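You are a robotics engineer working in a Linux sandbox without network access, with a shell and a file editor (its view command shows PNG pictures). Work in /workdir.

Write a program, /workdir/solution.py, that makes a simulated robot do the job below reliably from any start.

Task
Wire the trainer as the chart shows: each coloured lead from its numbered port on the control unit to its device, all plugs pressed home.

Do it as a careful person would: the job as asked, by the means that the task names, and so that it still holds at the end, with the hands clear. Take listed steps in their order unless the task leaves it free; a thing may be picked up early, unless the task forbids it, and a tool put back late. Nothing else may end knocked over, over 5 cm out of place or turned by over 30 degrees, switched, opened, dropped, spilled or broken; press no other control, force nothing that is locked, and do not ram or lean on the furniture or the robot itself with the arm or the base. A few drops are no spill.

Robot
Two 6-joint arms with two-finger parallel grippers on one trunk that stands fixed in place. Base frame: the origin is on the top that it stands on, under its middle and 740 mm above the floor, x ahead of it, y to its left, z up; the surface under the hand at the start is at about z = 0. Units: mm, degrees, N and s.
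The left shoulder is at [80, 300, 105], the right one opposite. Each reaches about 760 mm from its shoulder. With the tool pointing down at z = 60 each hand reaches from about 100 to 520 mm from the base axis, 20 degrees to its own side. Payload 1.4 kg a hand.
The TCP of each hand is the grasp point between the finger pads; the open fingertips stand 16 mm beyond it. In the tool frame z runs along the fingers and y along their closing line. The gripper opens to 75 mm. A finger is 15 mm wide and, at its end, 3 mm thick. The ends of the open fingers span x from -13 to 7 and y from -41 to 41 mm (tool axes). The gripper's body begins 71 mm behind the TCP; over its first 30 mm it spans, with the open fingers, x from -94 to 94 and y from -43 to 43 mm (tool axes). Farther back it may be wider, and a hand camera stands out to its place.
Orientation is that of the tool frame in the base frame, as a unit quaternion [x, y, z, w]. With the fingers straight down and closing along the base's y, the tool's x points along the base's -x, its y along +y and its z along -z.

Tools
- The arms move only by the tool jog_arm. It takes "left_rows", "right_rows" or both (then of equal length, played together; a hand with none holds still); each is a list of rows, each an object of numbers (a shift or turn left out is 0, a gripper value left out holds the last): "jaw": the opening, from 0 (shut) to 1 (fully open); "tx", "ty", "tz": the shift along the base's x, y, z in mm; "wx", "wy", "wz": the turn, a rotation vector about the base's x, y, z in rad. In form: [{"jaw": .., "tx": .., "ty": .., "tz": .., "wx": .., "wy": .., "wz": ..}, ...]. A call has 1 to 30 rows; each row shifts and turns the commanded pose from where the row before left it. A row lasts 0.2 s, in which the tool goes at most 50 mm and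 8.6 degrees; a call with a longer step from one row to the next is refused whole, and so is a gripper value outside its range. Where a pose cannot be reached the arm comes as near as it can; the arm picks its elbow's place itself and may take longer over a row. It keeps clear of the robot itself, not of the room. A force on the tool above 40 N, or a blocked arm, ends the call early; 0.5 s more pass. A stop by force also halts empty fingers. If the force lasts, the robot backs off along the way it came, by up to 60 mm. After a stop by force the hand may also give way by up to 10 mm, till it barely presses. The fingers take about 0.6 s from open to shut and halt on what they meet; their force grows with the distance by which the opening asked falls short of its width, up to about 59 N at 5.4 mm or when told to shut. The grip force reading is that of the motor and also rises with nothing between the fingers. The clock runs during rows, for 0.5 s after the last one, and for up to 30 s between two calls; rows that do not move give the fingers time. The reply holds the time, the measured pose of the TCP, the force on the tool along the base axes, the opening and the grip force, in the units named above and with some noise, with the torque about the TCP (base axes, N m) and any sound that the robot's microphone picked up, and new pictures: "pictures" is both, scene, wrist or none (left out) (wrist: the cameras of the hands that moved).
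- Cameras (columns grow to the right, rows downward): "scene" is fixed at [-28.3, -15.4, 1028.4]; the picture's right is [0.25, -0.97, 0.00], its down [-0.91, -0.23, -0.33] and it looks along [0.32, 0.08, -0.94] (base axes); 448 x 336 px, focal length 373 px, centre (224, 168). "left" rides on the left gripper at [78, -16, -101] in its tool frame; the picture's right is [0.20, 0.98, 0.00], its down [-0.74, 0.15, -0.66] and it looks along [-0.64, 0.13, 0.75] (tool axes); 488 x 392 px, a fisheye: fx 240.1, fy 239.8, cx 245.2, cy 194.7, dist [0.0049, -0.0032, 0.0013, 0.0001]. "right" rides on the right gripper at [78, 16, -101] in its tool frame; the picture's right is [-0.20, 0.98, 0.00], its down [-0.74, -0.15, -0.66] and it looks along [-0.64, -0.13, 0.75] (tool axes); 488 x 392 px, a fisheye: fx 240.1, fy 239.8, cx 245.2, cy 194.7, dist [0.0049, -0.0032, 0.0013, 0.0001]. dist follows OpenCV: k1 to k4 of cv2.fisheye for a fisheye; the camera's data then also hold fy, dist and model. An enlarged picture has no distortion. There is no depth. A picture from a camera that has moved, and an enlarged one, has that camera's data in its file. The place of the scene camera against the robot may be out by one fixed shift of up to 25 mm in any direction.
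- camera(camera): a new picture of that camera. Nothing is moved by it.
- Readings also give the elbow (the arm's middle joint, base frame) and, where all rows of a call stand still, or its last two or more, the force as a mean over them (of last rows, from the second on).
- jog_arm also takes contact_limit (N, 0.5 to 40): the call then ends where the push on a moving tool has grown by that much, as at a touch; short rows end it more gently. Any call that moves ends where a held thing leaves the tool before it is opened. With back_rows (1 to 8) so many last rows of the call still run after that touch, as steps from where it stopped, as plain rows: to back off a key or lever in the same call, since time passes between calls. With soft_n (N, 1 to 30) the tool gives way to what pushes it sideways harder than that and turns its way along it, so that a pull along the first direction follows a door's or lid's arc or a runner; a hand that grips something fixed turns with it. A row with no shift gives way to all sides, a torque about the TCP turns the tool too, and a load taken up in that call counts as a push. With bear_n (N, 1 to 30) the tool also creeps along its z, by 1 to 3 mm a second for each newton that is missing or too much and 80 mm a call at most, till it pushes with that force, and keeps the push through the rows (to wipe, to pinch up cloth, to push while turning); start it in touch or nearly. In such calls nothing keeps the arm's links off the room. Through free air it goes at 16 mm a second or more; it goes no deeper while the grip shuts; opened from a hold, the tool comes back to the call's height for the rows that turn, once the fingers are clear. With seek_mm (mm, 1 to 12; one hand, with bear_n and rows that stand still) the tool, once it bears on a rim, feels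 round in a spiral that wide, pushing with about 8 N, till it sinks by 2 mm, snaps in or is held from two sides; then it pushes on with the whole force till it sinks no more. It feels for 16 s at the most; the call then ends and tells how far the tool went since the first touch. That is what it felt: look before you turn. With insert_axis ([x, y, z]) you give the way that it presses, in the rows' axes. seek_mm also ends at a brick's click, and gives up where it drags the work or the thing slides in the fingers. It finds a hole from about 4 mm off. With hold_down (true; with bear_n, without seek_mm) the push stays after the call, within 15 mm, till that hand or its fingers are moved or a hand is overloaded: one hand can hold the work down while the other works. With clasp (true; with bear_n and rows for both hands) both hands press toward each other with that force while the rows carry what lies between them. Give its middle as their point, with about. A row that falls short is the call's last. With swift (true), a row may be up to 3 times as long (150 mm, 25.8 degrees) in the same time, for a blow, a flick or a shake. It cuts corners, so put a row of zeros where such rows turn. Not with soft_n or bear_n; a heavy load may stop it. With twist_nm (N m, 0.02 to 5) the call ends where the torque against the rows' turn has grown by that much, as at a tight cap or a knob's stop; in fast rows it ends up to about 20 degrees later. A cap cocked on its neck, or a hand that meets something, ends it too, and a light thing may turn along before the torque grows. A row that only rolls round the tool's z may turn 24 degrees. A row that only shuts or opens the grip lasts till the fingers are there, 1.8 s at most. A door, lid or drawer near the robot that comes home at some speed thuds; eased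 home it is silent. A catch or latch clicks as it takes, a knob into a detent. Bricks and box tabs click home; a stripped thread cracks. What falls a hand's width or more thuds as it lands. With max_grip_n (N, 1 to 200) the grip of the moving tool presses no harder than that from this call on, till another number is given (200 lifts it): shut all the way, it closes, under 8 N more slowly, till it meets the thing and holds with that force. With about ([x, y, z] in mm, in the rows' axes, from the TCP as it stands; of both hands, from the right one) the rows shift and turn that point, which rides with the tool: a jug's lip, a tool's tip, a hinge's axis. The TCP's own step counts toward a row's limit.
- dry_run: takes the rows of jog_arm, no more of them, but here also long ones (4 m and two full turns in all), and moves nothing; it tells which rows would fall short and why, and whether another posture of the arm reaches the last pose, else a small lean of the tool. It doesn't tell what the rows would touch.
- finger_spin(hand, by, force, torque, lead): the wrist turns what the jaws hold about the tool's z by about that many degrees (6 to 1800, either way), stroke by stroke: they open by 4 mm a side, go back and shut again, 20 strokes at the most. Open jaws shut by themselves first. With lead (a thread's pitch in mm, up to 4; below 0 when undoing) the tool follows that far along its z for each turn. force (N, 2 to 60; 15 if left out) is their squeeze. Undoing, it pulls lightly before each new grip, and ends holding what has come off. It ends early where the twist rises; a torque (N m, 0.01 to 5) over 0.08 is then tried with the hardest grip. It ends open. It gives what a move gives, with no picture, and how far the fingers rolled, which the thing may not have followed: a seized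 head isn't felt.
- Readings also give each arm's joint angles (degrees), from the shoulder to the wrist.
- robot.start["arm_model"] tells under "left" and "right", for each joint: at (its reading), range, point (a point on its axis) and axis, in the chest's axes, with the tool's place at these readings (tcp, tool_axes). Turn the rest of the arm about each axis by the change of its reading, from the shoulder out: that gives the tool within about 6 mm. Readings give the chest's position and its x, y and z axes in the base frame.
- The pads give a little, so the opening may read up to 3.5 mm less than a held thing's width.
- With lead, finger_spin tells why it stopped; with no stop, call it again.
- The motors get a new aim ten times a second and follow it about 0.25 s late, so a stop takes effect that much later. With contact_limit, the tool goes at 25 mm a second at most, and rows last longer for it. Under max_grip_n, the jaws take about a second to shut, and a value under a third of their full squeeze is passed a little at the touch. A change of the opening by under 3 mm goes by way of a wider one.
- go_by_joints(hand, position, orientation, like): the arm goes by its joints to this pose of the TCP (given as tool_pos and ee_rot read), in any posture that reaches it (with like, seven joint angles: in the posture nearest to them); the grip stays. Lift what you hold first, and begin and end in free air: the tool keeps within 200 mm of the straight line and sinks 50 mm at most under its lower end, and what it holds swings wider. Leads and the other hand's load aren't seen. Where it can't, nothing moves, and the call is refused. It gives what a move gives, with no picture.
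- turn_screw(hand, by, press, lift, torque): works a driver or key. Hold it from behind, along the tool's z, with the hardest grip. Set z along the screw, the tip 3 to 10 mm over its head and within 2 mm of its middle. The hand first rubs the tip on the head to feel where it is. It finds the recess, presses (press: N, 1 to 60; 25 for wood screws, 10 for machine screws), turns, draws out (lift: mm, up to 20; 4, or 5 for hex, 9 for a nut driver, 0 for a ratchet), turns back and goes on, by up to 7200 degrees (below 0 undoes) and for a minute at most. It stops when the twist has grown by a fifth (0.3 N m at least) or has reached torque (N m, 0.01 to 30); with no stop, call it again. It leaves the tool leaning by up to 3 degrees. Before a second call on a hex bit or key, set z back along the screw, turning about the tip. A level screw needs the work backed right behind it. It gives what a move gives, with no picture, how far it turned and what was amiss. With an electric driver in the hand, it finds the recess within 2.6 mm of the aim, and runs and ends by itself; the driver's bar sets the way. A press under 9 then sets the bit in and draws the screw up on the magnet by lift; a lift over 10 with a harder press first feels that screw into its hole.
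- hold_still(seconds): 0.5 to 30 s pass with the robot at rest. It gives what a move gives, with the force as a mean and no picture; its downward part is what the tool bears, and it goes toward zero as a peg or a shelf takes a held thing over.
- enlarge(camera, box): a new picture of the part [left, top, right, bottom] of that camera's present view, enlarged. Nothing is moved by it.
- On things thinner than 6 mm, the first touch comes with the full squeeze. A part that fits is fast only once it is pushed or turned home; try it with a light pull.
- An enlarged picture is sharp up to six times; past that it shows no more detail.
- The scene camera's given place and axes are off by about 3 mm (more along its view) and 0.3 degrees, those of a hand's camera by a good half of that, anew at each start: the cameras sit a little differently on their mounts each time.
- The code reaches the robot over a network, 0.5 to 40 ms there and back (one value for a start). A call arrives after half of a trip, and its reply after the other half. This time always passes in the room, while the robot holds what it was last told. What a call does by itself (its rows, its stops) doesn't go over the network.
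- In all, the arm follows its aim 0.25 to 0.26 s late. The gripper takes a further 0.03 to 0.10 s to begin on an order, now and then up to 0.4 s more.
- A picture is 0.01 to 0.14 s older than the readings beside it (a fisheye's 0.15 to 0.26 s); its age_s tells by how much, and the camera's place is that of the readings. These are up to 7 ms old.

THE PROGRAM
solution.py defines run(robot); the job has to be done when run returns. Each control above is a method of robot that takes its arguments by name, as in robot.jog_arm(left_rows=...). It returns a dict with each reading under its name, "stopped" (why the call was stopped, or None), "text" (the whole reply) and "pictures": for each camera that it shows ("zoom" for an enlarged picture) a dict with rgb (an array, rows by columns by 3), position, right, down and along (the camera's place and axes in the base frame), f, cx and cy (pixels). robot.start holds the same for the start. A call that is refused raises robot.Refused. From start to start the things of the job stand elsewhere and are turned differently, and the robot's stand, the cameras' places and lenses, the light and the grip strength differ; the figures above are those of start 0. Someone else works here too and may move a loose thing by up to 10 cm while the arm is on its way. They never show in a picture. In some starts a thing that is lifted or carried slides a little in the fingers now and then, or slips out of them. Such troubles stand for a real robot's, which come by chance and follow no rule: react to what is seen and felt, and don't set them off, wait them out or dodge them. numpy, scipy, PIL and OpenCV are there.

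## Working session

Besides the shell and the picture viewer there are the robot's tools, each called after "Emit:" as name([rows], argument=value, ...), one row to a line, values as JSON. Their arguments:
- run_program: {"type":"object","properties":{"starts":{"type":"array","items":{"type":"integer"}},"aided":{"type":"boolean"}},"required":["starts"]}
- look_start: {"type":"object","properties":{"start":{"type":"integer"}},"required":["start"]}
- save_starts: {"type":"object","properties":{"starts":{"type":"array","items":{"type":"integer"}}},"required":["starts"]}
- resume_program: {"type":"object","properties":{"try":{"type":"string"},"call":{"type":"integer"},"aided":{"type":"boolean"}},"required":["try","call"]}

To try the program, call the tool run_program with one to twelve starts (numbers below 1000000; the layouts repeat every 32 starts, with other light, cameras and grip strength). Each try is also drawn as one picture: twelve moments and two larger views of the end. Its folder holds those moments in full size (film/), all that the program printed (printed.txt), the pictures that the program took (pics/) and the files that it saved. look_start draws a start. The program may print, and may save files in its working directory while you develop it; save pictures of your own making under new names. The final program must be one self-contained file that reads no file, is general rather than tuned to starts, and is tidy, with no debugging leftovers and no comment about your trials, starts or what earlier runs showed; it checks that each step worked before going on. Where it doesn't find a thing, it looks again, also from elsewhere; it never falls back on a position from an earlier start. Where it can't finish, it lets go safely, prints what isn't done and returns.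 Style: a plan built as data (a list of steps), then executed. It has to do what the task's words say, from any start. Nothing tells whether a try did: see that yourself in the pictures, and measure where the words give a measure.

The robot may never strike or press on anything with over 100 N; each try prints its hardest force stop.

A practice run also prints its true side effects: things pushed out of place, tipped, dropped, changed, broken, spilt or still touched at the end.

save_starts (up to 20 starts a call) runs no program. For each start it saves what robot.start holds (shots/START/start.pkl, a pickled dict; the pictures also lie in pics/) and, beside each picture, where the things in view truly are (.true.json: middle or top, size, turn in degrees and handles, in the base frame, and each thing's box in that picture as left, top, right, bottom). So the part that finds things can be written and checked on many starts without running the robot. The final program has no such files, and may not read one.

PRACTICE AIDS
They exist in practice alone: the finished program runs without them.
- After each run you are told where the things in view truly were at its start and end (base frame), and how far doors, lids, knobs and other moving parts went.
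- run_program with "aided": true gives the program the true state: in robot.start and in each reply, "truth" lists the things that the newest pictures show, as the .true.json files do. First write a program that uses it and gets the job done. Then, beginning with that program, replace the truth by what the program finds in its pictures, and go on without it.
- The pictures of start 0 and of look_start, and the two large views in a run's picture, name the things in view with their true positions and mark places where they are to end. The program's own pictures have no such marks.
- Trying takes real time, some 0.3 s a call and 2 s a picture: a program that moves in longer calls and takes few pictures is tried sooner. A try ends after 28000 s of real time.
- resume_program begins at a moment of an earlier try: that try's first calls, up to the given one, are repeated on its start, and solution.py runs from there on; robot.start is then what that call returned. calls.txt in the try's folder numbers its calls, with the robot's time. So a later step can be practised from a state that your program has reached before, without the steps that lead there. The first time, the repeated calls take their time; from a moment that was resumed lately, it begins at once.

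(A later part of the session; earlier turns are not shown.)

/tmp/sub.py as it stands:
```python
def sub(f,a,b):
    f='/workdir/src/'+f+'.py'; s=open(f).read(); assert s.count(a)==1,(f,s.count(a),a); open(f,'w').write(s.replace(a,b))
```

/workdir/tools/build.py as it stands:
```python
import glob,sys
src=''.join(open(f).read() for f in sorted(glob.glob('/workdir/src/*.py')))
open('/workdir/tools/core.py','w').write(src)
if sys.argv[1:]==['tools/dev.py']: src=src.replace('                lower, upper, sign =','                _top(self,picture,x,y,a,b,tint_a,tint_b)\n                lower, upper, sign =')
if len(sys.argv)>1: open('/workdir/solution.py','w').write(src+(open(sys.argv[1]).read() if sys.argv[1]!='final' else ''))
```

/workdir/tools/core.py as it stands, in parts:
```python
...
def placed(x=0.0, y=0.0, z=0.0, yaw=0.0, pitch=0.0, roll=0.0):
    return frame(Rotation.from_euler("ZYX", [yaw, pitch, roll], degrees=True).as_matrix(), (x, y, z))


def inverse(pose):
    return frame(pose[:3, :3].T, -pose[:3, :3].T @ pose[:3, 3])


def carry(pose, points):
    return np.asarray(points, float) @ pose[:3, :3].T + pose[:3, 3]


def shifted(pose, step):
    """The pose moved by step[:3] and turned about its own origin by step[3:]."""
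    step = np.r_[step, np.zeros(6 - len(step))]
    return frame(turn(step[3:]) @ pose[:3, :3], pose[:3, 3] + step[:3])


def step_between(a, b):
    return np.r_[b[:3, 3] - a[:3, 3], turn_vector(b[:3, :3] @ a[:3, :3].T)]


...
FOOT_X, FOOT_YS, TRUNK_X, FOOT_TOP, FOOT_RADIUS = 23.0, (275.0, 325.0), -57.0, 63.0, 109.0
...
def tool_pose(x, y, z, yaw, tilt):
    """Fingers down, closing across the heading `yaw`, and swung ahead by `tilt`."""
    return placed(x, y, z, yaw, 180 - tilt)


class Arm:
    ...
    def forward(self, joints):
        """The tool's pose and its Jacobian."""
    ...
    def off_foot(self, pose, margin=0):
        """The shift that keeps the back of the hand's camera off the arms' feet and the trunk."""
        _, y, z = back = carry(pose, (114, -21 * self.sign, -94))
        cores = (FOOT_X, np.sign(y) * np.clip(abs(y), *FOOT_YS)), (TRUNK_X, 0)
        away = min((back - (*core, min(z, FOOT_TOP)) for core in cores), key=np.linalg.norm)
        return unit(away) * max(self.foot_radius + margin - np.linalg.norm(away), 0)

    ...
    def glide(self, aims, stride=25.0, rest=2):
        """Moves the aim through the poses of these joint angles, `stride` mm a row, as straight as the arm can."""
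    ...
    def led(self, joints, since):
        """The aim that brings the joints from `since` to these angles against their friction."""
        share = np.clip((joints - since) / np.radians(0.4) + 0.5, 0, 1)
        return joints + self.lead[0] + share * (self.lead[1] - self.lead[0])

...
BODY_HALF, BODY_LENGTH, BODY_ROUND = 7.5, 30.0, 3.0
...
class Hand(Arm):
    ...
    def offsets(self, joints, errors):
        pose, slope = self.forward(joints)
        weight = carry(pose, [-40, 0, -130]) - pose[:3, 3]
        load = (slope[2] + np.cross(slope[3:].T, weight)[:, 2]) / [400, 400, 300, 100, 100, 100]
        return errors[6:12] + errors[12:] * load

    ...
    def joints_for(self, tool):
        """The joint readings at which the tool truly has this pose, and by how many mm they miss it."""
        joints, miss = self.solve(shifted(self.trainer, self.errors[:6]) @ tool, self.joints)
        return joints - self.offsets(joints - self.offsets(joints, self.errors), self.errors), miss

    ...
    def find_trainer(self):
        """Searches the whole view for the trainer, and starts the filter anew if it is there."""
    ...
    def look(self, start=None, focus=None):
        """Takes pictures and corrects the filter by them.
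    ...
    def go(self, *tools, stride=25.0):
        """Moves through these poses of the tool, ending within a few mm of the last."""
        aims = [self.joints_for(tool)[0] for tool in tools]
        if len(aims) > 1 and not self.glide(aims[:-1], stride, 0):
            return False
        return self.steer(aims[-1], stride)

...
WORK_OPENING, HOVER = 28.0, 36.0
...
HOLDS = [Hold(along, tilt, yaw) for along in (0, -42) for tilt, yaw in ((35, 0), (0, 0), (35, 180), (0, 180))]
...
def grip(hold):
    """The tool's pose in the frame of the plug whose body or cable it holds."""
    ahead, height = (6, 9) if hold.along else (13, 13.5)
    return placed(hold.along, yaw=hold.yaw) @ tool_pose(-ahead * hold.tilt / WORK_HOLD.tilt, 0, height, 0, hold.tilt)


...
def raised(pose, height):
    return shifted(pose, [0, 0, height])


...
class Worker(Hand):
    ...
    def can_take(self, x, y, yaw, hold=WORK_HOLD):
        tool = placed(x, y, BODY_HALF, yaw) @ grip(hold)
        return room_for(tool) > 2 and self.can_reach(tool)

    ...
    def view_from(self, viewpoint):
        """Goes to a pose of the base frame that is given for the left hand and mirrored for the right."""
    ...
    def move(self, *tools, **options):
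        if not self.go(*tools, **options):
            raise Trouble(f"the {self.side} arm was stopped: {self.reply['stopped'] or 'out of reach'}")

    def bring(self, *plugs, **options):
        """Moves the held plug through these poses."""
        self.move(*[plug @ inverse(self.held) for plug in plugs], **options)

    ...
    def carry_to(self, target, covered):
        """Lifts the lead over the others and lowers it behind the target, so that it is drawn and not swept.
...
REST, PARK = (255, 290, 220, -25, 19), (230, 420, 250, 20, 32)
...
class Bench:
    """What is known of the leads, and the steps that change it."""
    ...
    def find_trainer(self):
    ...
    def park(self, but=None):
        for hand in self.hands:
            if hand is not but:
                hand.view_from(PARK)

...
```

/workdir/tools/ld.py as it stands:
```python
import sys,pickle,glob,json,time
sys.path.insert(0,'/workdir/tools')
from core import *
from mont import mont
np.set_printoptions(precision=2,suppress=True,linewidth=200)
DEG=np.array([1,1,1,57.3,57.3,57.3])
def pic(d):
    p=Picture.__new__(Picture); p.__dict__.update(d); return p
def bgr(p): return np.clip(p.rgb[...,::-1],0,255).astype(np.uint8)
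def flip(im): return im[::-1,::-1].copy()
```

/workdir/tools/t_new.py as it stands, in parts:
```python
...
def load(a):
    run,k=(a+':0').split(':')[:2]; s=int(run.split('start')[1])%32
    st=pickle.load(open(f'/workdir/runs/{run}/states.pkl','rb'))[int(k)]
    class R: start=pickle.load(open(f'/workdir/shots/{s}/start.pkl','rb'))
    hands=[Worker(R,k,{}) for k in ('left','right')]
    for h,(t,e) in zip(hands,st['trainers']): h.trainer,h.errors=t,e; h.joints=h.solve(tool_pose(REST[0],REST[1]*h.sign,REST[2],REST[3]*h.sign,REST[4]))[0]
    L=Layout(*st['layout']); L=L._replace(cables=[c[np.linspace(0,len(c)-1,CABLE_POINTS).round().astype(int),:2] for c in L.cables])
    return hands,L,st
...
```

```bash
cd /workdir; python3 tools/build.py tools/dev.py; cd tools; cat > t_foot.py <<'E'
from t_new import *
import glob
for d in sorted(glob.glob('/workdir/runs/04[56]_start*')):
    run=d.split('/')[-1]
    try: hands,L,st=load(run+':8')
    except Exception as e: print(run,e); continue
    out=[]
    for h in hands:
        for tilt in (35,0):
            tool=inverse(h.trainer)@tool_pose(285 if tilt else 250,h.sign*300,21,0,tilt)
            j=h.joints_for(tool)[0]
            b=(114,-21*h.sign,-94)
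            r=carry(h.forward(j)[0],b); t=carry(h.forward(j+h.offsets(j,h.errors))[0],b)
            out.append((t-r)[[0,2]].round().tolist())
    print(run,out)
E
OMP_NUM_THREADS=1 python3 t_foot.py; python3 - <<'E'
import pickle,numpy as np
s=pickle.load(open('/workdir/shots/3/start.pkl','rb')); print(np.array(s['arm_model']['left']['point'])+s['chest position'])
E
```

```text
045_start37 [[-8.0, 0.0], [-4.0, 3.0], [-4.0, -1.0], [-1.0, -1.0]]
045_start66 [[-6.0, -3.0], [-4.0, -1.0], [3.0, -2.0], [2.0, -4.0]]
045_start67 [[5.0, -2.0], [4.0, -5.0], [-4.0, -1.0], [-4.0, 0.0]]
045_start70 [[-6.0, -1.0], [-4.0, 2.0], [-1.0, -5.0], [-2.0, -4.0]]
045_start71 [[2.0, -2.0], [0.0, -3.0], [-2.0, -2.0], [-0.0, -2.0]]
045_start72 [[7.0, -2.0], [5.0, -5.0], [-2.0, -1.0], [-0.0, -2.0]]
045_start74 [[10.0, -0.0], [7.0, -5.0], [-0.0, 0.0], [1.0, -1.0]]
045_start75 [[2.0, -2.0], [2.0, -5.0], [9.0, -2.0], [6.0, -7.0]]
045_start77 [[1.0, 0.0], [2.0, -1.0], [-3.0, -0.0], [-1.0, -0.0]]
045_start78 [[-15.0, 1.0], [-11.0, 10.0], [1.0, -3.0], [2.0, -5.0]]
045_start79 [[-11.0, 0.0], [-8.0, 6.0], [-3.0, -1.0], [-1.0, 0.0]]
045_start81 [[4.0, -1.0], [4.0, -4.0], [-13.0, 3.0], [-8.0, 9.0]]
046_start100 [[-1.0, -2.0], [-0.0, -2.0], [4.0, -2.0], [2.0, -4.0]]
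046_start101 [[-6.0, 2.0], [-2.0, 4.0], [-3.0, -1.0], [-0.0, -1.0]]
046_start104 [[8.0, -2.0], [6.0, -6.0], [-3.0, -3.0], [-2.0, -3.0]]
046_start108 [[-6.0, 1.0], [-4.0, 5.0], [1.0, -1.0], [0.0, -1.0]]
046_start109 [[1.0, -1.0], [1.0, -2.0], [-3.0, -1.0], [-1.0, -1.0]]
046_start110 [[-14.0, 2.0], [-10.0, 10.0], [1.0, -1.0], [1.0, -2.0]]
046_start114 [[-4.0, 1.0], [-3.0, 3.0], [-4.0, -2.0], [-2.0, -0.0]]
046_start116 [[-3.0, -2.0], [-3.0, -0.0], [-6.0, 0.0], [-4.0, 3.0]]
046_start117 [[-23.0, 2.0], [-17.0, 15.0], [-17.0, 3.0], [-12.0, 11.0]]
046_start96 [[-16.0, -0.0], [-11.0, 7.0], [-11.0, -3.0], [-9.0, 2.0]]
046_start97 [[-0.0, 0.0], [2.0, -4.0], [-11.0, -1.0], [-8.0, 4.0]]
046_start99 [[4.0, -2.0], [4.0, -5.0], [-3.0, -1.0], [-2.0, 1.0]]
[[ 60.  300.   64. ]
 [ 80.  299.8 104.9]
 [ 80.  299.8 104.9]
 [191.9 298.7 344. ]
 [443.9 296.1 354.6]
 [482.5 295.8 280.1]
 [442.6 295.8 245.3]]
```

```bash
cd /workdir; cat > tools/x_foot.py <<'E'

np.set_printoptions(precision=0,suppress=True,linewidth=200)
def run(robot):
    b=Bench(robot); b.find_trainer(); b.park()
    for h in b.hands:
        for y,z,tilt,yaw in ((300,57,35,0),(300,32,35,0),(300,75,35,0),(240,45,35,0),(300,57,0,0),(300,32,0,0)):
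            h.view_from(REST); h.foot_radius=FOOT_RADIUS-4
            x0=325 if tilt else 285
            T=lambda x:inverse(h.trainer)@tool_pose(x,h.sign*y,z,yaw,tilt)
            h.go(T(x0),stride=20.); h.look(); out=[]
            bk=(114,-21*h.sign,-94)
            for x in range(x0-15,x0-80,-5):
                j=h.joints_for(T(x))[0]
                if h.off_foot(h.forward(j)[0]).any(): out.append('lim'); break
                ok=h.glide([h.led(j,h.joints)],6.0,3)
                t=carry(h.forward(h.joints+h.offsets(h.joints,h.errors))[0],bk); f=np.array(h.reply.get('left_mean force' if h.sign>0 else 'right_mean force') or (0,0,0))
                out.append(f"{t[0]:.0f}:{np.linalg.norm(f):.0f}")
                if not ok or np.linalg.norm(f)>5: out.append(f'end {ok} {f}'); break
            print(h.side,y,z,tilt,f'z{t[2]:.0f}',' '.join(out[-9:]))
            h.go(T(x0),stride=10.)
        h.view_from(REST); h.view_from(PARK)
E
python3 tools/build.py tools/x_foot.py
```

```text
(no output)
```

Emit:
run_program(starts=[117,96], aided=true)

```text
start 117: the program ran to its end; ended at 239 s after 164 calls; force stops 0; side effects: none; picture: runs/050_start117/film.png
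truly, at the start (base frame, mm): red patch lead middle [195.0, 12.0, 3.0]; red plug middle [305.0, 70.0, 8.0], turned -81.0 degrees; red plug middle [317.0, -9.0, 8.0], turned -81.0 degrees; yellow patch lead middle [273.0, -315.0, 3.0]; yellow plug middle [352.0, -219.0, 8.0], turned -58.0 degrees; yellow plug middle [394.0, -287.0, 8.0], turned -58.0 degrees; blue patch lead middle [209.0, 257.0, 3.0]; blue plug middle [331.0, 232.0, 8.0], turned -120.0 degrees; blue plug middle [291.0, 163.0, 8.0], turned -120.0 degrees; green patch lead middle [250.0, -105.0, 3.0]; green plug middle [374.0, -92.0, 8.0], turned -103.0 degrees; green plug middle [356.0, -170.0, 8.0], turned -103.0 degrees; yellow block middle [405.0, -515.0, 13.0], turned -69.0 degrees; red block middle [305.0, -525.0, 13.0], turned -99.0 degrees; wiring chart middle [630.0, -38.0, 188.0], turned -90.0 degrees; upper arm link middle [392.0, -677.0, 162.0], turned to 0.0 degrees (shut 0.0, open 90.0)
truly, at the end (base frame, mm): red patch lead middle [195.0, 12.0, 3.0]; red plug middle [305.0, 70.0, 8.0], turned -81.0 degrees; red plug middle [317.0, -9.0, 8.0], turned -81.0 degrees; yellow patch lead middle [273.0, -315.0, 3.0]; yellow plug middle [352.0, -219.0, 8.0], turned -58.0 degrees; yellow plug middle [394.0, -287.0, 8.0], turned -58.0 degrees; blue patch lead middle [209.0, 257.0, 3.0]; blue plug middle [331.0, 232.0, 8.0], turned -120.0 degrees; blue plug middle [291.0, 163.0, 8.0], turned -120.0 degrees; green patch lead middle [250.0, -105.0, 3.0]; green plug middle [374.0, -92.0, 8.0], turned -103.0 degrees; green plug middle [356.0, -170.0, 8.0], turned -103.0 degrees; red block middle [305.0, -525.0, 13.0], turned -99.0 degrees; yellow block middle [405.0, -515.0, 13.0], turned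 -69.0 degrees; forearm link middle [393.0, -678.0, 267.0], turned to -0.0 degrees (shut 0.0, open 90.0); upper arm link middle [392.0, -677.0, 162.0], turned to 0.0 degrees (shut 0.0, open 90.0)
truly, parts that move: upper arm link turns from 0 (shut) to 90 (open) degrees: 0 at the start, 0 to 0 on the way, 0 at the end; arm turret turns from -30 (shut) to 90 (open) degrees: -0 at the start, -0 to -0 on the way, -0 at the end; forearm link turns from 0 (shut) to 90 (open) degrees: -0 at the start, -0 to -0 on the way, -0 at the end
left 300 57 35 z68 121:1 117:1 115:1 lim
left 300 32 35 z43 120:1 115:1 112:1 lim
left 300 75 35 z89 122:1 117:1 113:1 113:1 lim
left 240 45 35 z59 126:1 120:1 116:1 111:1 108:1 lim
left 300 57 0 z154 117:1 112:1 107:1 102:1 98:1 93:1 89:1 89:0 end False [0 0 0]
left 300 32 0 z130 115:1 110:1 105:1 101:1 lim
right 300 57 35 z62 141:1 136:2 130:1 126:1 120:1 119:2 lim
right 300 32 35 z43 141:1 137:1 133:1 127:1 122:1 120:1 lim
right 300 75 35 z86 142:1 138:1 133:1 127:1 123:1 122:0 end False [0 0 0]
right 240 45 35 z58 138:1 133:1 128:1 124:1 118:1 113:1 109:1 107:1 lim
right 300 57 0 z153 124:1 119:1 114:1 110:1 103:1 101:1 94:1 94:0 end False [0 0 0]
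right 300 32 0 z127 134:1 131:1 125:1 119:1 116:1 110:1 107:1 lim

start 96: the program ran to its end; ended at 284 s after 193 calls; force stops 0; side effects: none; picture: runs/050_start96/film.png
truly, at the start (base frame, mm): red patch lead middle [268.0, 76.0, 5.0]; red plug middle [379.0, 145.0, 8.0], turned -76.0 degrees; red plug middle [385.0, 65.0, 8.0], turned -76.0 degrees; yellow patch lead middle [293.0, -268.0, 3.0]; yellow plug middle [386.0, -184.0, 8.0], turned -67.0 degrees; yellow plug middle [417.0, -258.0, 8.0], turned -66.0 degrees; blue patch lead middle [253.0, 217.0, 3.0]; blue plug middle [365.0, 271.0, 8.0], turned -83.0 degrees; blue plug middle [376.0, 192.0, 8.0], turned -83.0 degrees; green patch lead middle [265.0, -31.0, 4.0]; green plug middle [384.0, -62.0, 8.0], turned -123.0 degrees; green plug middle [343.0, -131.0, 8.0], turned -126.0 degrees; yellow block middle [405.0, -465.0, 13.0], turned -69.0 degrees; red block middle [305.0, -475.0, 13.0], turned -99.0 degrees; upper arm link middle [392.0, -627.0, 162.0], turned to 0.0 degrees (shut 0.0, open 90.0); arm turret middle [392.0, -627.0, 61.0], turned to -0.0 degrees (shut -30.0, open 90.0)
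truly, at the end (base frame, mm): red patch lead middle [268.0, 76.0, 5.0]; red plug middle [379.0, 145.0, 8.0], turned -76.0 degrees; red plug middle [385.0, 65.0, 8.0], turned -76.0 degrees; yellow patch lead middle [293.0, -268.0, 3.0]; yellow plug middle [386.0, -184.0, 8.0], turned -67.0 degrees; yellow plug middle [417.0, -258.0, 8.0], turned -66.0 degrees; blue patch lead middle [253.0, 217.0, 3.0]; blue plug middle [365.0, 271.0, 8.0], turned -83.0 degrees; blue plug middle [376.0, 192.0, 8.0], turned -83.0 degrees; green patch lead middle [265.0, -31.0, 4.0]; green plug middle [384.0, -62.0, 8.0], turned -123.0 degrees; green plug middle [343.0, -131.0, 8.0], turned -126.0 degrees; red block middle [305.0, -475.0, 13.0], turned -99.0 degrees; upper arm link middle [392.0, -627.0, 162.0], turned to 0.0 degrees (shut 0.0, open 90.0); yellow block middle [405.0, -465.0, 13.0], turned -69.0 degrees; arm turret middle [392.0, -627.0, 61.0], turned to -0.0 degrees (shut -30.0, open 90.0)
truly, parts that move: upper arm link turns from 0 (shut) to 90 (open) degrees: 0 at the start, 0 to 0 on the way, 0 at the end; arm turret turns from -30 (shut) to 90 (open) degrees: -0 at the start, -0 to -0 on the way, -0 at the end; forearm link turns from 0 (shut) to 90 (open) degrees: -0 at the start, -0 to -0 on the way, -0 at the end; suction wrist turns from 0 (shut) to 120 (open) degrees: 0 at the start, 0 to 0 on the way, 0 at the end
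left 300 57 35 z66 137:1 131:1 126:1 125:1 lim
left 300 32 35 z42 135:1 131:1 126:1 123:1 121:1 lim
left 300 75 35 z87 138:1 132:1 128:1 127:0 end False [0 0 0]
left 240 45 35 z56 136:1 131:1 126:1 121:1 116:1 111:1 108:1 lim
left 300 57 0 z151 124:1 120:1 116:1 110:1 106:1 100:1 97:1 97:0 end False [0 0 0]
left 300 32 0 z128 130:1 126:2 120:1 115:1 110:1 106:1 lim
right 300 57 35 z64 155:1 152:1 145:1 141:1 136:1 131:1 127:1 124:1 lim
right 300 32 35 z41 158:1 153:1 149:1 143:1 138:1 133:1 128:1 124:1 lim
right 300 75 35 z86 153:1 149:1 144:1 138:1 134:2 129:1 125:1 125:1 lim
right 240 45 35 z55 153:1 148:1 144:1 139:1 133:1 129:1 124:1 122:1 lim
right 300 57 0 z151 140:1 135:1 130:1 126:1 120:1 115:1 109:1 105:1 100:1
right 300 32 0 z127 138:2 133:1 129:1 124:1 118:1 113:1 108:1 107:1 lim
```

```bash
cd /workdir; python3 tools/build.py tools/dev.py; cd tools; cat > t_foot.py <<'E'
from t_new import *
import glob
for run in ('046_start117','046_start96','046_start99','046_start110','045_start78','045_start74'):
    hands,L,st=load(run+':8')
    print(run,[shifted(h.trainer,h.errors[:6])[:3,3].round(1).tolist() for h in hands])
hands,L,st=load('046_start99:8'); h=hands[0]
for j in ([2.1,-31.3,140.8,44.3,82.4,-19.8],[2.5,-31.8,140.4,45.3,82.5,-19.3],[1.9,-32.3,140.0,46.3,82.3,-20.0],[2.7,-31.8,142.1,41.5,82.2,-18.7],[2.7,-32.9,141.8,42.4,82.9,-19.7],[2.3,-29.9,142,41.8,82.5,-20.2],[2.0,-31.3,145.7,34.8,82.7,-19.5]):
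    j=np.radians(j); b=(114,-21,-94)
    p=h.forward(j)[0]
    print(p[:3,3].round(),carry(p,b).round(),carry(placed(444,45,0)@h.tool(j),b).round(),np.linalg.norm(carry(p,b)-(23,carry(p,b)[1],63)).round())
E
OMP_NUM_THREADS=1 python3 t_foot.py
```

```text
046_start117 [[413.1, -13.3, 4.2], [432.0, -11.2, 1.1]]
046_start96 [[419.5, 35.3, -3.6], [441.4, 32.8, -4.1]]
046_start99 [[443.5, 30.2, -3.4], [441.0, 46.7, -2.5]]
046_start110 [[431.2, -1.8, 0.7], [442.9, -1.8, -3.0]]
045_start78 [[430.0, -0.5, -1.0], [445.6, -2.5, -7.0]]
045_start74 [[451.7, -10.6, -2.3], [444.4, 0.4, -0.6]]
[263. 285.  71.] [121. 322. 102.] [114. 310.  99.] 106.0
[260. 284.  73.] [119. 320. 105.] [112. 309. 102.] 105.0
[259. 286.  76.] [117. 322. 107.] [110. 311. 104.] 104.0
[268. 282.  69.] [125. 318.  95.] [118. 306.  92.] 107.0
[267. 284.  73.] [124. 321.  98.] [117. 310.  95.] 107.0
[266. 285.  63.] [125. 322.  94.] [118. 311.  91.] 107.0
[278. 286.  56.] [134. 321.  75.] [128. 310.  73.] 112.0
```

```bash
cd /workdir; cat /tmp/sub.py | head -12; python3 - <<'E'
import sys; sys.path.insert(0,'/tmp')
from sub import sub
sub('c_arm',"""FOOT_X, FOOT_YS, TRUNK_X, FOOT_TOP, FOOT_RADIUS = 23.0, (275.0, 325.0), -57.0, 63.0, 109.0
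""","""FOOT_X, FOOT_YS, TRUNK_X, FOOT_TOP, FOOT_RADIUS = 23.0, (275.0, 325.0), -57.0, 95.0, 109.0
NEAR_FOOT, NEAR_FOOT_STRIDE = 30.0, 13.0
""")
sub('c_arm','''        """Moves the aim through the poses of these joint angles, `stride` mm a row, as straight as the arm can."""
        def divided(poses, length):
            for start, end in itertools.pairwise(poses):
                step = step_between(start, end)
                count = int(max(np.linalg.norm(step[:3]), 240 * np.linalg.norm(step[3:])) / length) + 1
''','''        """Moves the aim through the poses of these joint angles, `stride` mm a row, as straight as the arm can.

        It goes slowly near the robot's own body, since the wrist trails in fast moves and swings the camera back.
        """
        def divided(poses, length):
            for start, end in itertools.pairwise(poses):
                step = step_between(start, end)
                most = min(length, NEAR_FOOT_STRIDE) if self.off_foot(end, NEAR_FOOT).any() else length
                count = int(max(np.linalg.norm(step[:3]), 240 * np.linalg.norm(step[3:])) / most) + 1
''')
E
cat > tools/x_foot.py <<'E'

np.set_printoptions(precision=0,suppress=True,linewidth=200)
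def run(robot):
    b=Bench(robot); b.find_trainer(); b.park(); rng=np.random.default_rng(1)
    for h in b.hands:
        n=0; least=[]
        while n<14:
            hold=HOLDS[0] if n%4 else HOLDS[1]
            P=[(rng.uniform(-230,-100),h.sign*rng.uniform(200,380)-h.trainer[1,3],rng.uniform(-25,25)*(k==0)) for k in range(2)]
            if not all(h.can_take(*p,hold) for p in P) or h.can_take(P[0][0]-12,*P[0][1:],hold): continue
            n+=1; h.view_from(REST); h.hold=hold; h.held=inverse(grip(hold)); h.foot_radius=FOOT_RADIUS
            A,B=[placed(p[0],p[1],BODY_HALF,p[2]) for p in P]
            try:
                st='hover'; h.move(raised(A@grip(hold),HOVER),stride=35.); f=h.reply.get(h.side+'_mean force')
                miss=np.linalg.norm(step_between(h.tool(),A@grip(hold))[:2]); least.append(round(miss))
                if np.linalg.norm(f)>4: print(h.side,n,'force',f)
                st='down'; h.move(raised(A@grip(hold),12),stride=10.)
                st='lift'; h.bring(shifted(A,[-25,0,36]),stride=13.)
                st='carry'; h.carry_to(raised(B@placed(-15),22),n%3==0)
            except Trouble as t:
                print(h.side,n,st,hold.tilt,t,carry(h.forward(h.motors)[0],(114,-21*h.sign,-94)),[l for l in h.reply['text'].split('\n') if 'out of reach' in l][0][-70:] if 'out of reach' in h.reply['text'] else '')
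            h.held=None
        print(h.side,'misses',least)
        h.view_from(REST); h.view_from(PARK)
E
python3 tools/build.py tools/x_foot.py
```

```text
def sub(f,a,b):
    f='/workdir/src/'+f+'.py'; s=open(f).read(); assert s.count(a)==1,(f,s.count(a),a); open(f,'w').write(s.replace(a,b))
```

Emit:
run_program(starts=[99,110], aided=true)

```text
start 99: the program ran to its end; ended at 570 s after 256 calls; force stops 0; side effects: none; picture: runs/051_start99/film.png
truly, at the start (base frame, mm): red patch lead middle [291.0, 166.0, 3.0]; red plug middle [415.0, 177.0, 8.0], turned -104.0 degrees; red plug middle [396.0, 99.0, 8.0], turned -104.0 degrees; yellow patch lead middle [254.0, -187.0, 3.0]; yellow plug middle [378.0, -175.0, 8.0], turned -103.0 degrees; yellow plug middle [359.0, -253.0, 8.0], turned -103.0 degrees; blue patch lead middle [194.0, 353.0, 3.0]; blue plug middle [318.0, 353.0, 8.0], turned -108.0 degrees; blue plug middle [293.0, 277.0, 8.0], turned -108.0 degrees; green patch lead middle [249.0, -30.0, 3.0]; green plug middle [361.0, 24.0, 8.0], turned -83.0 degrees; green plug middle [371.0, -56.0, 8.0], turned -83.0 degrees; yellow block middle [405.0, -465.0, 13.0], turned -69.0 degrees; red block middle [305.0, -475.0, 13.0], turned -99.0 degrees; wiring chart middle [625.0, 39.0, 188.0], turned -90.0 degrees; upper arm link middle [392.0, -627.0, 162.0], turned to 0.0 degrees (shut 0.0, open 90.0)
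truly, at the end (base frame, mm): red patch lead middle [291.0, 166.0, 3.0]; red plug middle [415.0, 177.0, 8.0], turned -104.0 degrees; red plug middle [396.0, 99.0, 8.0], turned -104.0 degrees; yellow patch lead middle [254.0, -187.0, 3.0]; yellow plug middle [378.0, -175.0, 8.0], turned -103.0 degrees; yellow plug middle [359.0, -253.0, 8.0], turned -103.0 degrees; blue patch lead middle [194.0, 353.0, 3.0]; blue plug middle [318.0, 353.0, 8.0], turned -108.0 degrees; blue plug middle [293.0, 277.0, 8.0], turned -108.0 degrees; green patch lead middle [249.0, -30.0, 3.0]; green plug middle [361.0, 24.0, 8.0], turned -83.0 degrees; green plug middle [371.0, -56.0, 8.0], turned -83.0 degrees; red block middle [305.0, -475.0, 13.0], turned -99.0 degrees; upper arm link middle [392.0, -627.0, 162.0], turned to 0.0 degrees (shut 0.0, open 90.0); yellow block middle [405.0, -465.0, 13.0], turned -69.0 degrees; arm turret middle [392.0, -627.0, 61.0], turned to -0.0 degrees (shut -30.0, open 90.0)
truly, parts that move: upper arm link turns from 0 (shut) to 90 (open) degrees: 0 at the start, 0 to 0 on the way, 0 at the end; arm turret turns from -30 (shut) to 90 (open) degrees: -0 at the start, -0 to -0 on the way, -0 at the end; forearm link turns from 0 (shut) to 90 (open) degrees: -0 at the start, -0 to -0 on the way, -0 at the end; suction wrist turns from 0 (shut) to 120 (open) degrees: 0 at the start, 0 to 0 on the way, 0 at the end
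left misses [1, 1, 1, 1, 1, 0, 0, 1, 2, 1, 1, 0, 1, 1]
right 3 lift 35 the right arm was stopped: out of reach [ 130. -291.   49.]  the arm would meet the robot's body; short by 7.0 mm and 0.0 degrees)
right misses [3, 0, 1, 3, 1, 2, 1, 1, 2, 1, 2, 0, 3, 1]

start 110: the program ran to its end; ended at 568 s after 257 calls; force stops 0; side effects: none; picture: runs/051_start110/film.png
truly, at the start (base frame, mm): red patch lead middle [213.0, -26.0, 3.0]; red plug middle [285.0, 76.0, 8.0], turned -54.0 degrees; red plug middle [332.0, 11.0, 8.0], turned -54.0 degrees; yellow patch lead middle [279.0, -258.0, 3.0]; yellow plug middle [398.0, -221.0, 8.0], turned -92.0 degrees; yellow plug middle [396.0, -301.0, 8.0], turned -92.0 degrees; blue patch lead middle [235.0, 233.0, 3.0]; blue plug middle [359.0, 229.0, 8.0], turned -111.0 degrees; blue plug middle [331.0, 154.0, 8.0], turned -111.0 degrees; green patch lead middle [264.0, -129.0, 3.0]; green plug middle [385.0, -100.0, 8.0], turned -95.0 degrees; green plug middle [378.0, -179.0, 8.0], turned -95.0 degrees; yellow block middle [405.0, -515.0, 13.0], turned -69.0 degrees; red block middle [305.0, -525.0, 13.0], turned -99.0 degrees; wiring chart middle [632.0, -5.0, 188.0], turned -90.0 degrees; upper arm link middle [392.0, -677.0, 162.0], turned to 0.0 degrees (shut 0.0, open 90.0)
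truly, at the end (base frame, mm): red patch lead middle [213.0, -26.0, 3.0]; red plug middle [285.0, 76.0, 8.0], turned -54.0 degrees; red plug middle [332.0, 11.0, 8.0], turned -54.0 degrees; yellow patch lead middle [279.0, -258.0, 3.0]; yellow plug middle [398.0, -221.0, 8.0], turned -92.0 degrees; yellow plug middle [396.0, -301.0, 8.0], turned -92.0 degrees; blue patch lead middle [235.0, 233.0, 3.0]; blue plug middle [359.0, 229.0, 8.0], turned -111.0 degrees; blue plug middle [331.0, 154.0, 8.0], turned -111.0 degrees; green patch lead middle [264.0, -129.0, 3.0]; green plug middle [385.0, -100.0, 8.0], turned -95.0 degrees; green plug middle [378.0, -179.0, 8.0], turned -95.0 degrees; red block middle [305.0, -525.0, 13.0], turned -99.0 degrees; forearm link middle [393.0, -678.0, 267.0], turned to -0.0 degrees (shut 0.0, open 90.0); yellow block middle [405.0, -515.0, 13.0], turned -69.0 degrees; suction wrist middle [391.0, -675.0, 338.0], turned to 0.0 degrees (shut 0.0, open 120.0)
truly, parts that move: upper arm link turns from 0 (shut) to 90 (open) degrees: 0 at the start, 0 to 0 on the way, 0 at the end; arm turret turns from -30 (shut) to 90 (open) degrees: -0 at the start, -0 to -0 on the way, -0 at the end; forearm link turns from 0 (shut) to 90 (open) degrees: -0 at the start, -0 to -0 on the way, -0 at the end; suction wrist turns from 0 (shut) to 120 (open) degrees: 0 at the start, 0 to 0 on the way, 0 at the end
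left misses [2, 1, 1, 1, 0, 3, 3, 3, 3, 2, 1, 2, 2, 2]
right misses [1, 2, 1, 1, 0, 2, 2, 2, 2, 0, 1, 1, 1, 1]
```

```bash
cd /workdir; python3 tools/build.py tools/dev.py; for s in runs/046_start*; do echo "$(basename $s) looksfail $(grep -c 'LOOK FAILED' $s/log.txt) beside $(grep -c BESIDE $s/log.txt) onbody $(grep -c 'ON BODY' $s/log.txt) way $(grep -c 'IN THE WAY' $s/log.txt) pop $(grep -c 'pop' $s/log.txt) thud $(grep -c 'thud' $s/log.txt) snap $(grep -c 'snap' $s/log.txt) held $(grep -c '  held' $s/log.txt) cablehold $(grep STEP $s/log.txt | grep -c -- '(-42') depths $(grep '  depth' $s/log.txt | awk '{printf "%s ",$6}')"; done; cd tools; OMP_NUM_THREADS=1 timeout 400 python3 t_curl.py 046 | tail -20
```

```text
046_start100 looksfail 0 beside 3 onbody 0 way 0 pop 0 thud 0 snap 8 held 55 cablehold 0 depths 10.2 10.3 10.4 9.9 10.0 10.2 10.1 10.3 
046_start101 looksfail 0 beside 0 onbody 0 way 0 pop 0 thud 0 snap 8 held 57 cablehold 0 depths 10.1 10.1 10.4 9.6 10.1 10.1 10.1 10.2 
046_start104 looksfail 0 beside 0 onbody 0 way 0 pop 0 thud 0 snap 8 held 60 cablehold 0 depths 10.2 10.4 10.4 9.9 10.2 10.2 10.1 10.3 
046_start108 looksfail 0 beside 1 onbody 0 way 0 pop 0 thud 0 snap 8 held 53 cablehold 0 depths 10.3 10.0 10.4 10.0 10.1 10.4 10.1 10.1 
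046_start109 looksfail 0 beside 1 onbody 0 way 0 pop 0 thud 0 snap 8 held 59 cablehold 0 depths 10.3 10.5 10.0 10.1 10.0 10.7 10.5 10.4 
046_start110 looksfail 0 beside 0 onbody 0 way 0 pop 0 thud 0 snap 8 held 58 cablehold 0 depths 10.3 10.4 10.4 9.9 10.2 10.3 10.3 10.3 
046_start114 looksfail 0 beside 0 onbody 0 way 0 pop 0 thud 0 snap 8 held 53 cablehold 0 depths 10.1 10.0 10.4 10.1 9.9 10.5 10.2 10.2 
046_start116 looksfail 0 beside 0 onbody 0 way 0 pop 0 thud 0 snap 8 held 52 cablehold 0 depths 10.0 10.1 10.5 10.1 9.8 10.4 10.1 10.3 
046_start117 looksfail 2 beside 1 onbody 0 way 0 pop 0 thud 0 snap 8 held 54 cablehold 0 depths 10.1 10.1 10.4 9.6 10.3 10.0 10.3 10.1 
046_start96 looksfail 0 beside 1 onbody 0 way 0 pop 0 thud 0 snap 8 held 54 cablehold 0 depths 10.3 10.1 10.4 10.3 9.8 10.2 10.0 10.0 
046_start97 looksfail 0 beside 2 onbody 0 way 0 pop 0 thud 0 snap 8 held 55 cablehold 0 depths 10.4 10.1 10.1 9.8 10.4 10.4 10.3 10.2 
046_start99 looksfail 0 beside 1 onbody 0 way 0 pop 0 thud 0 snap 8 held 60 cablehold 2 depths 10.3 10.2 10.2 10.1 9.7 10.5 10.3 10.4 
242 240 lay 144 beside 10 pop []
(array([  1,   0,   0,   0,   0, 239,   0,   0,   0,   0]), array([-400, -300, -200, -100,    0,  100,  200,  300,  400,  500,  600]))
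046/100 10 l lay  [-140.  -39.   27.] -> [-230. -140.] mate [-128. -295.  -21.] L 133 -308
```

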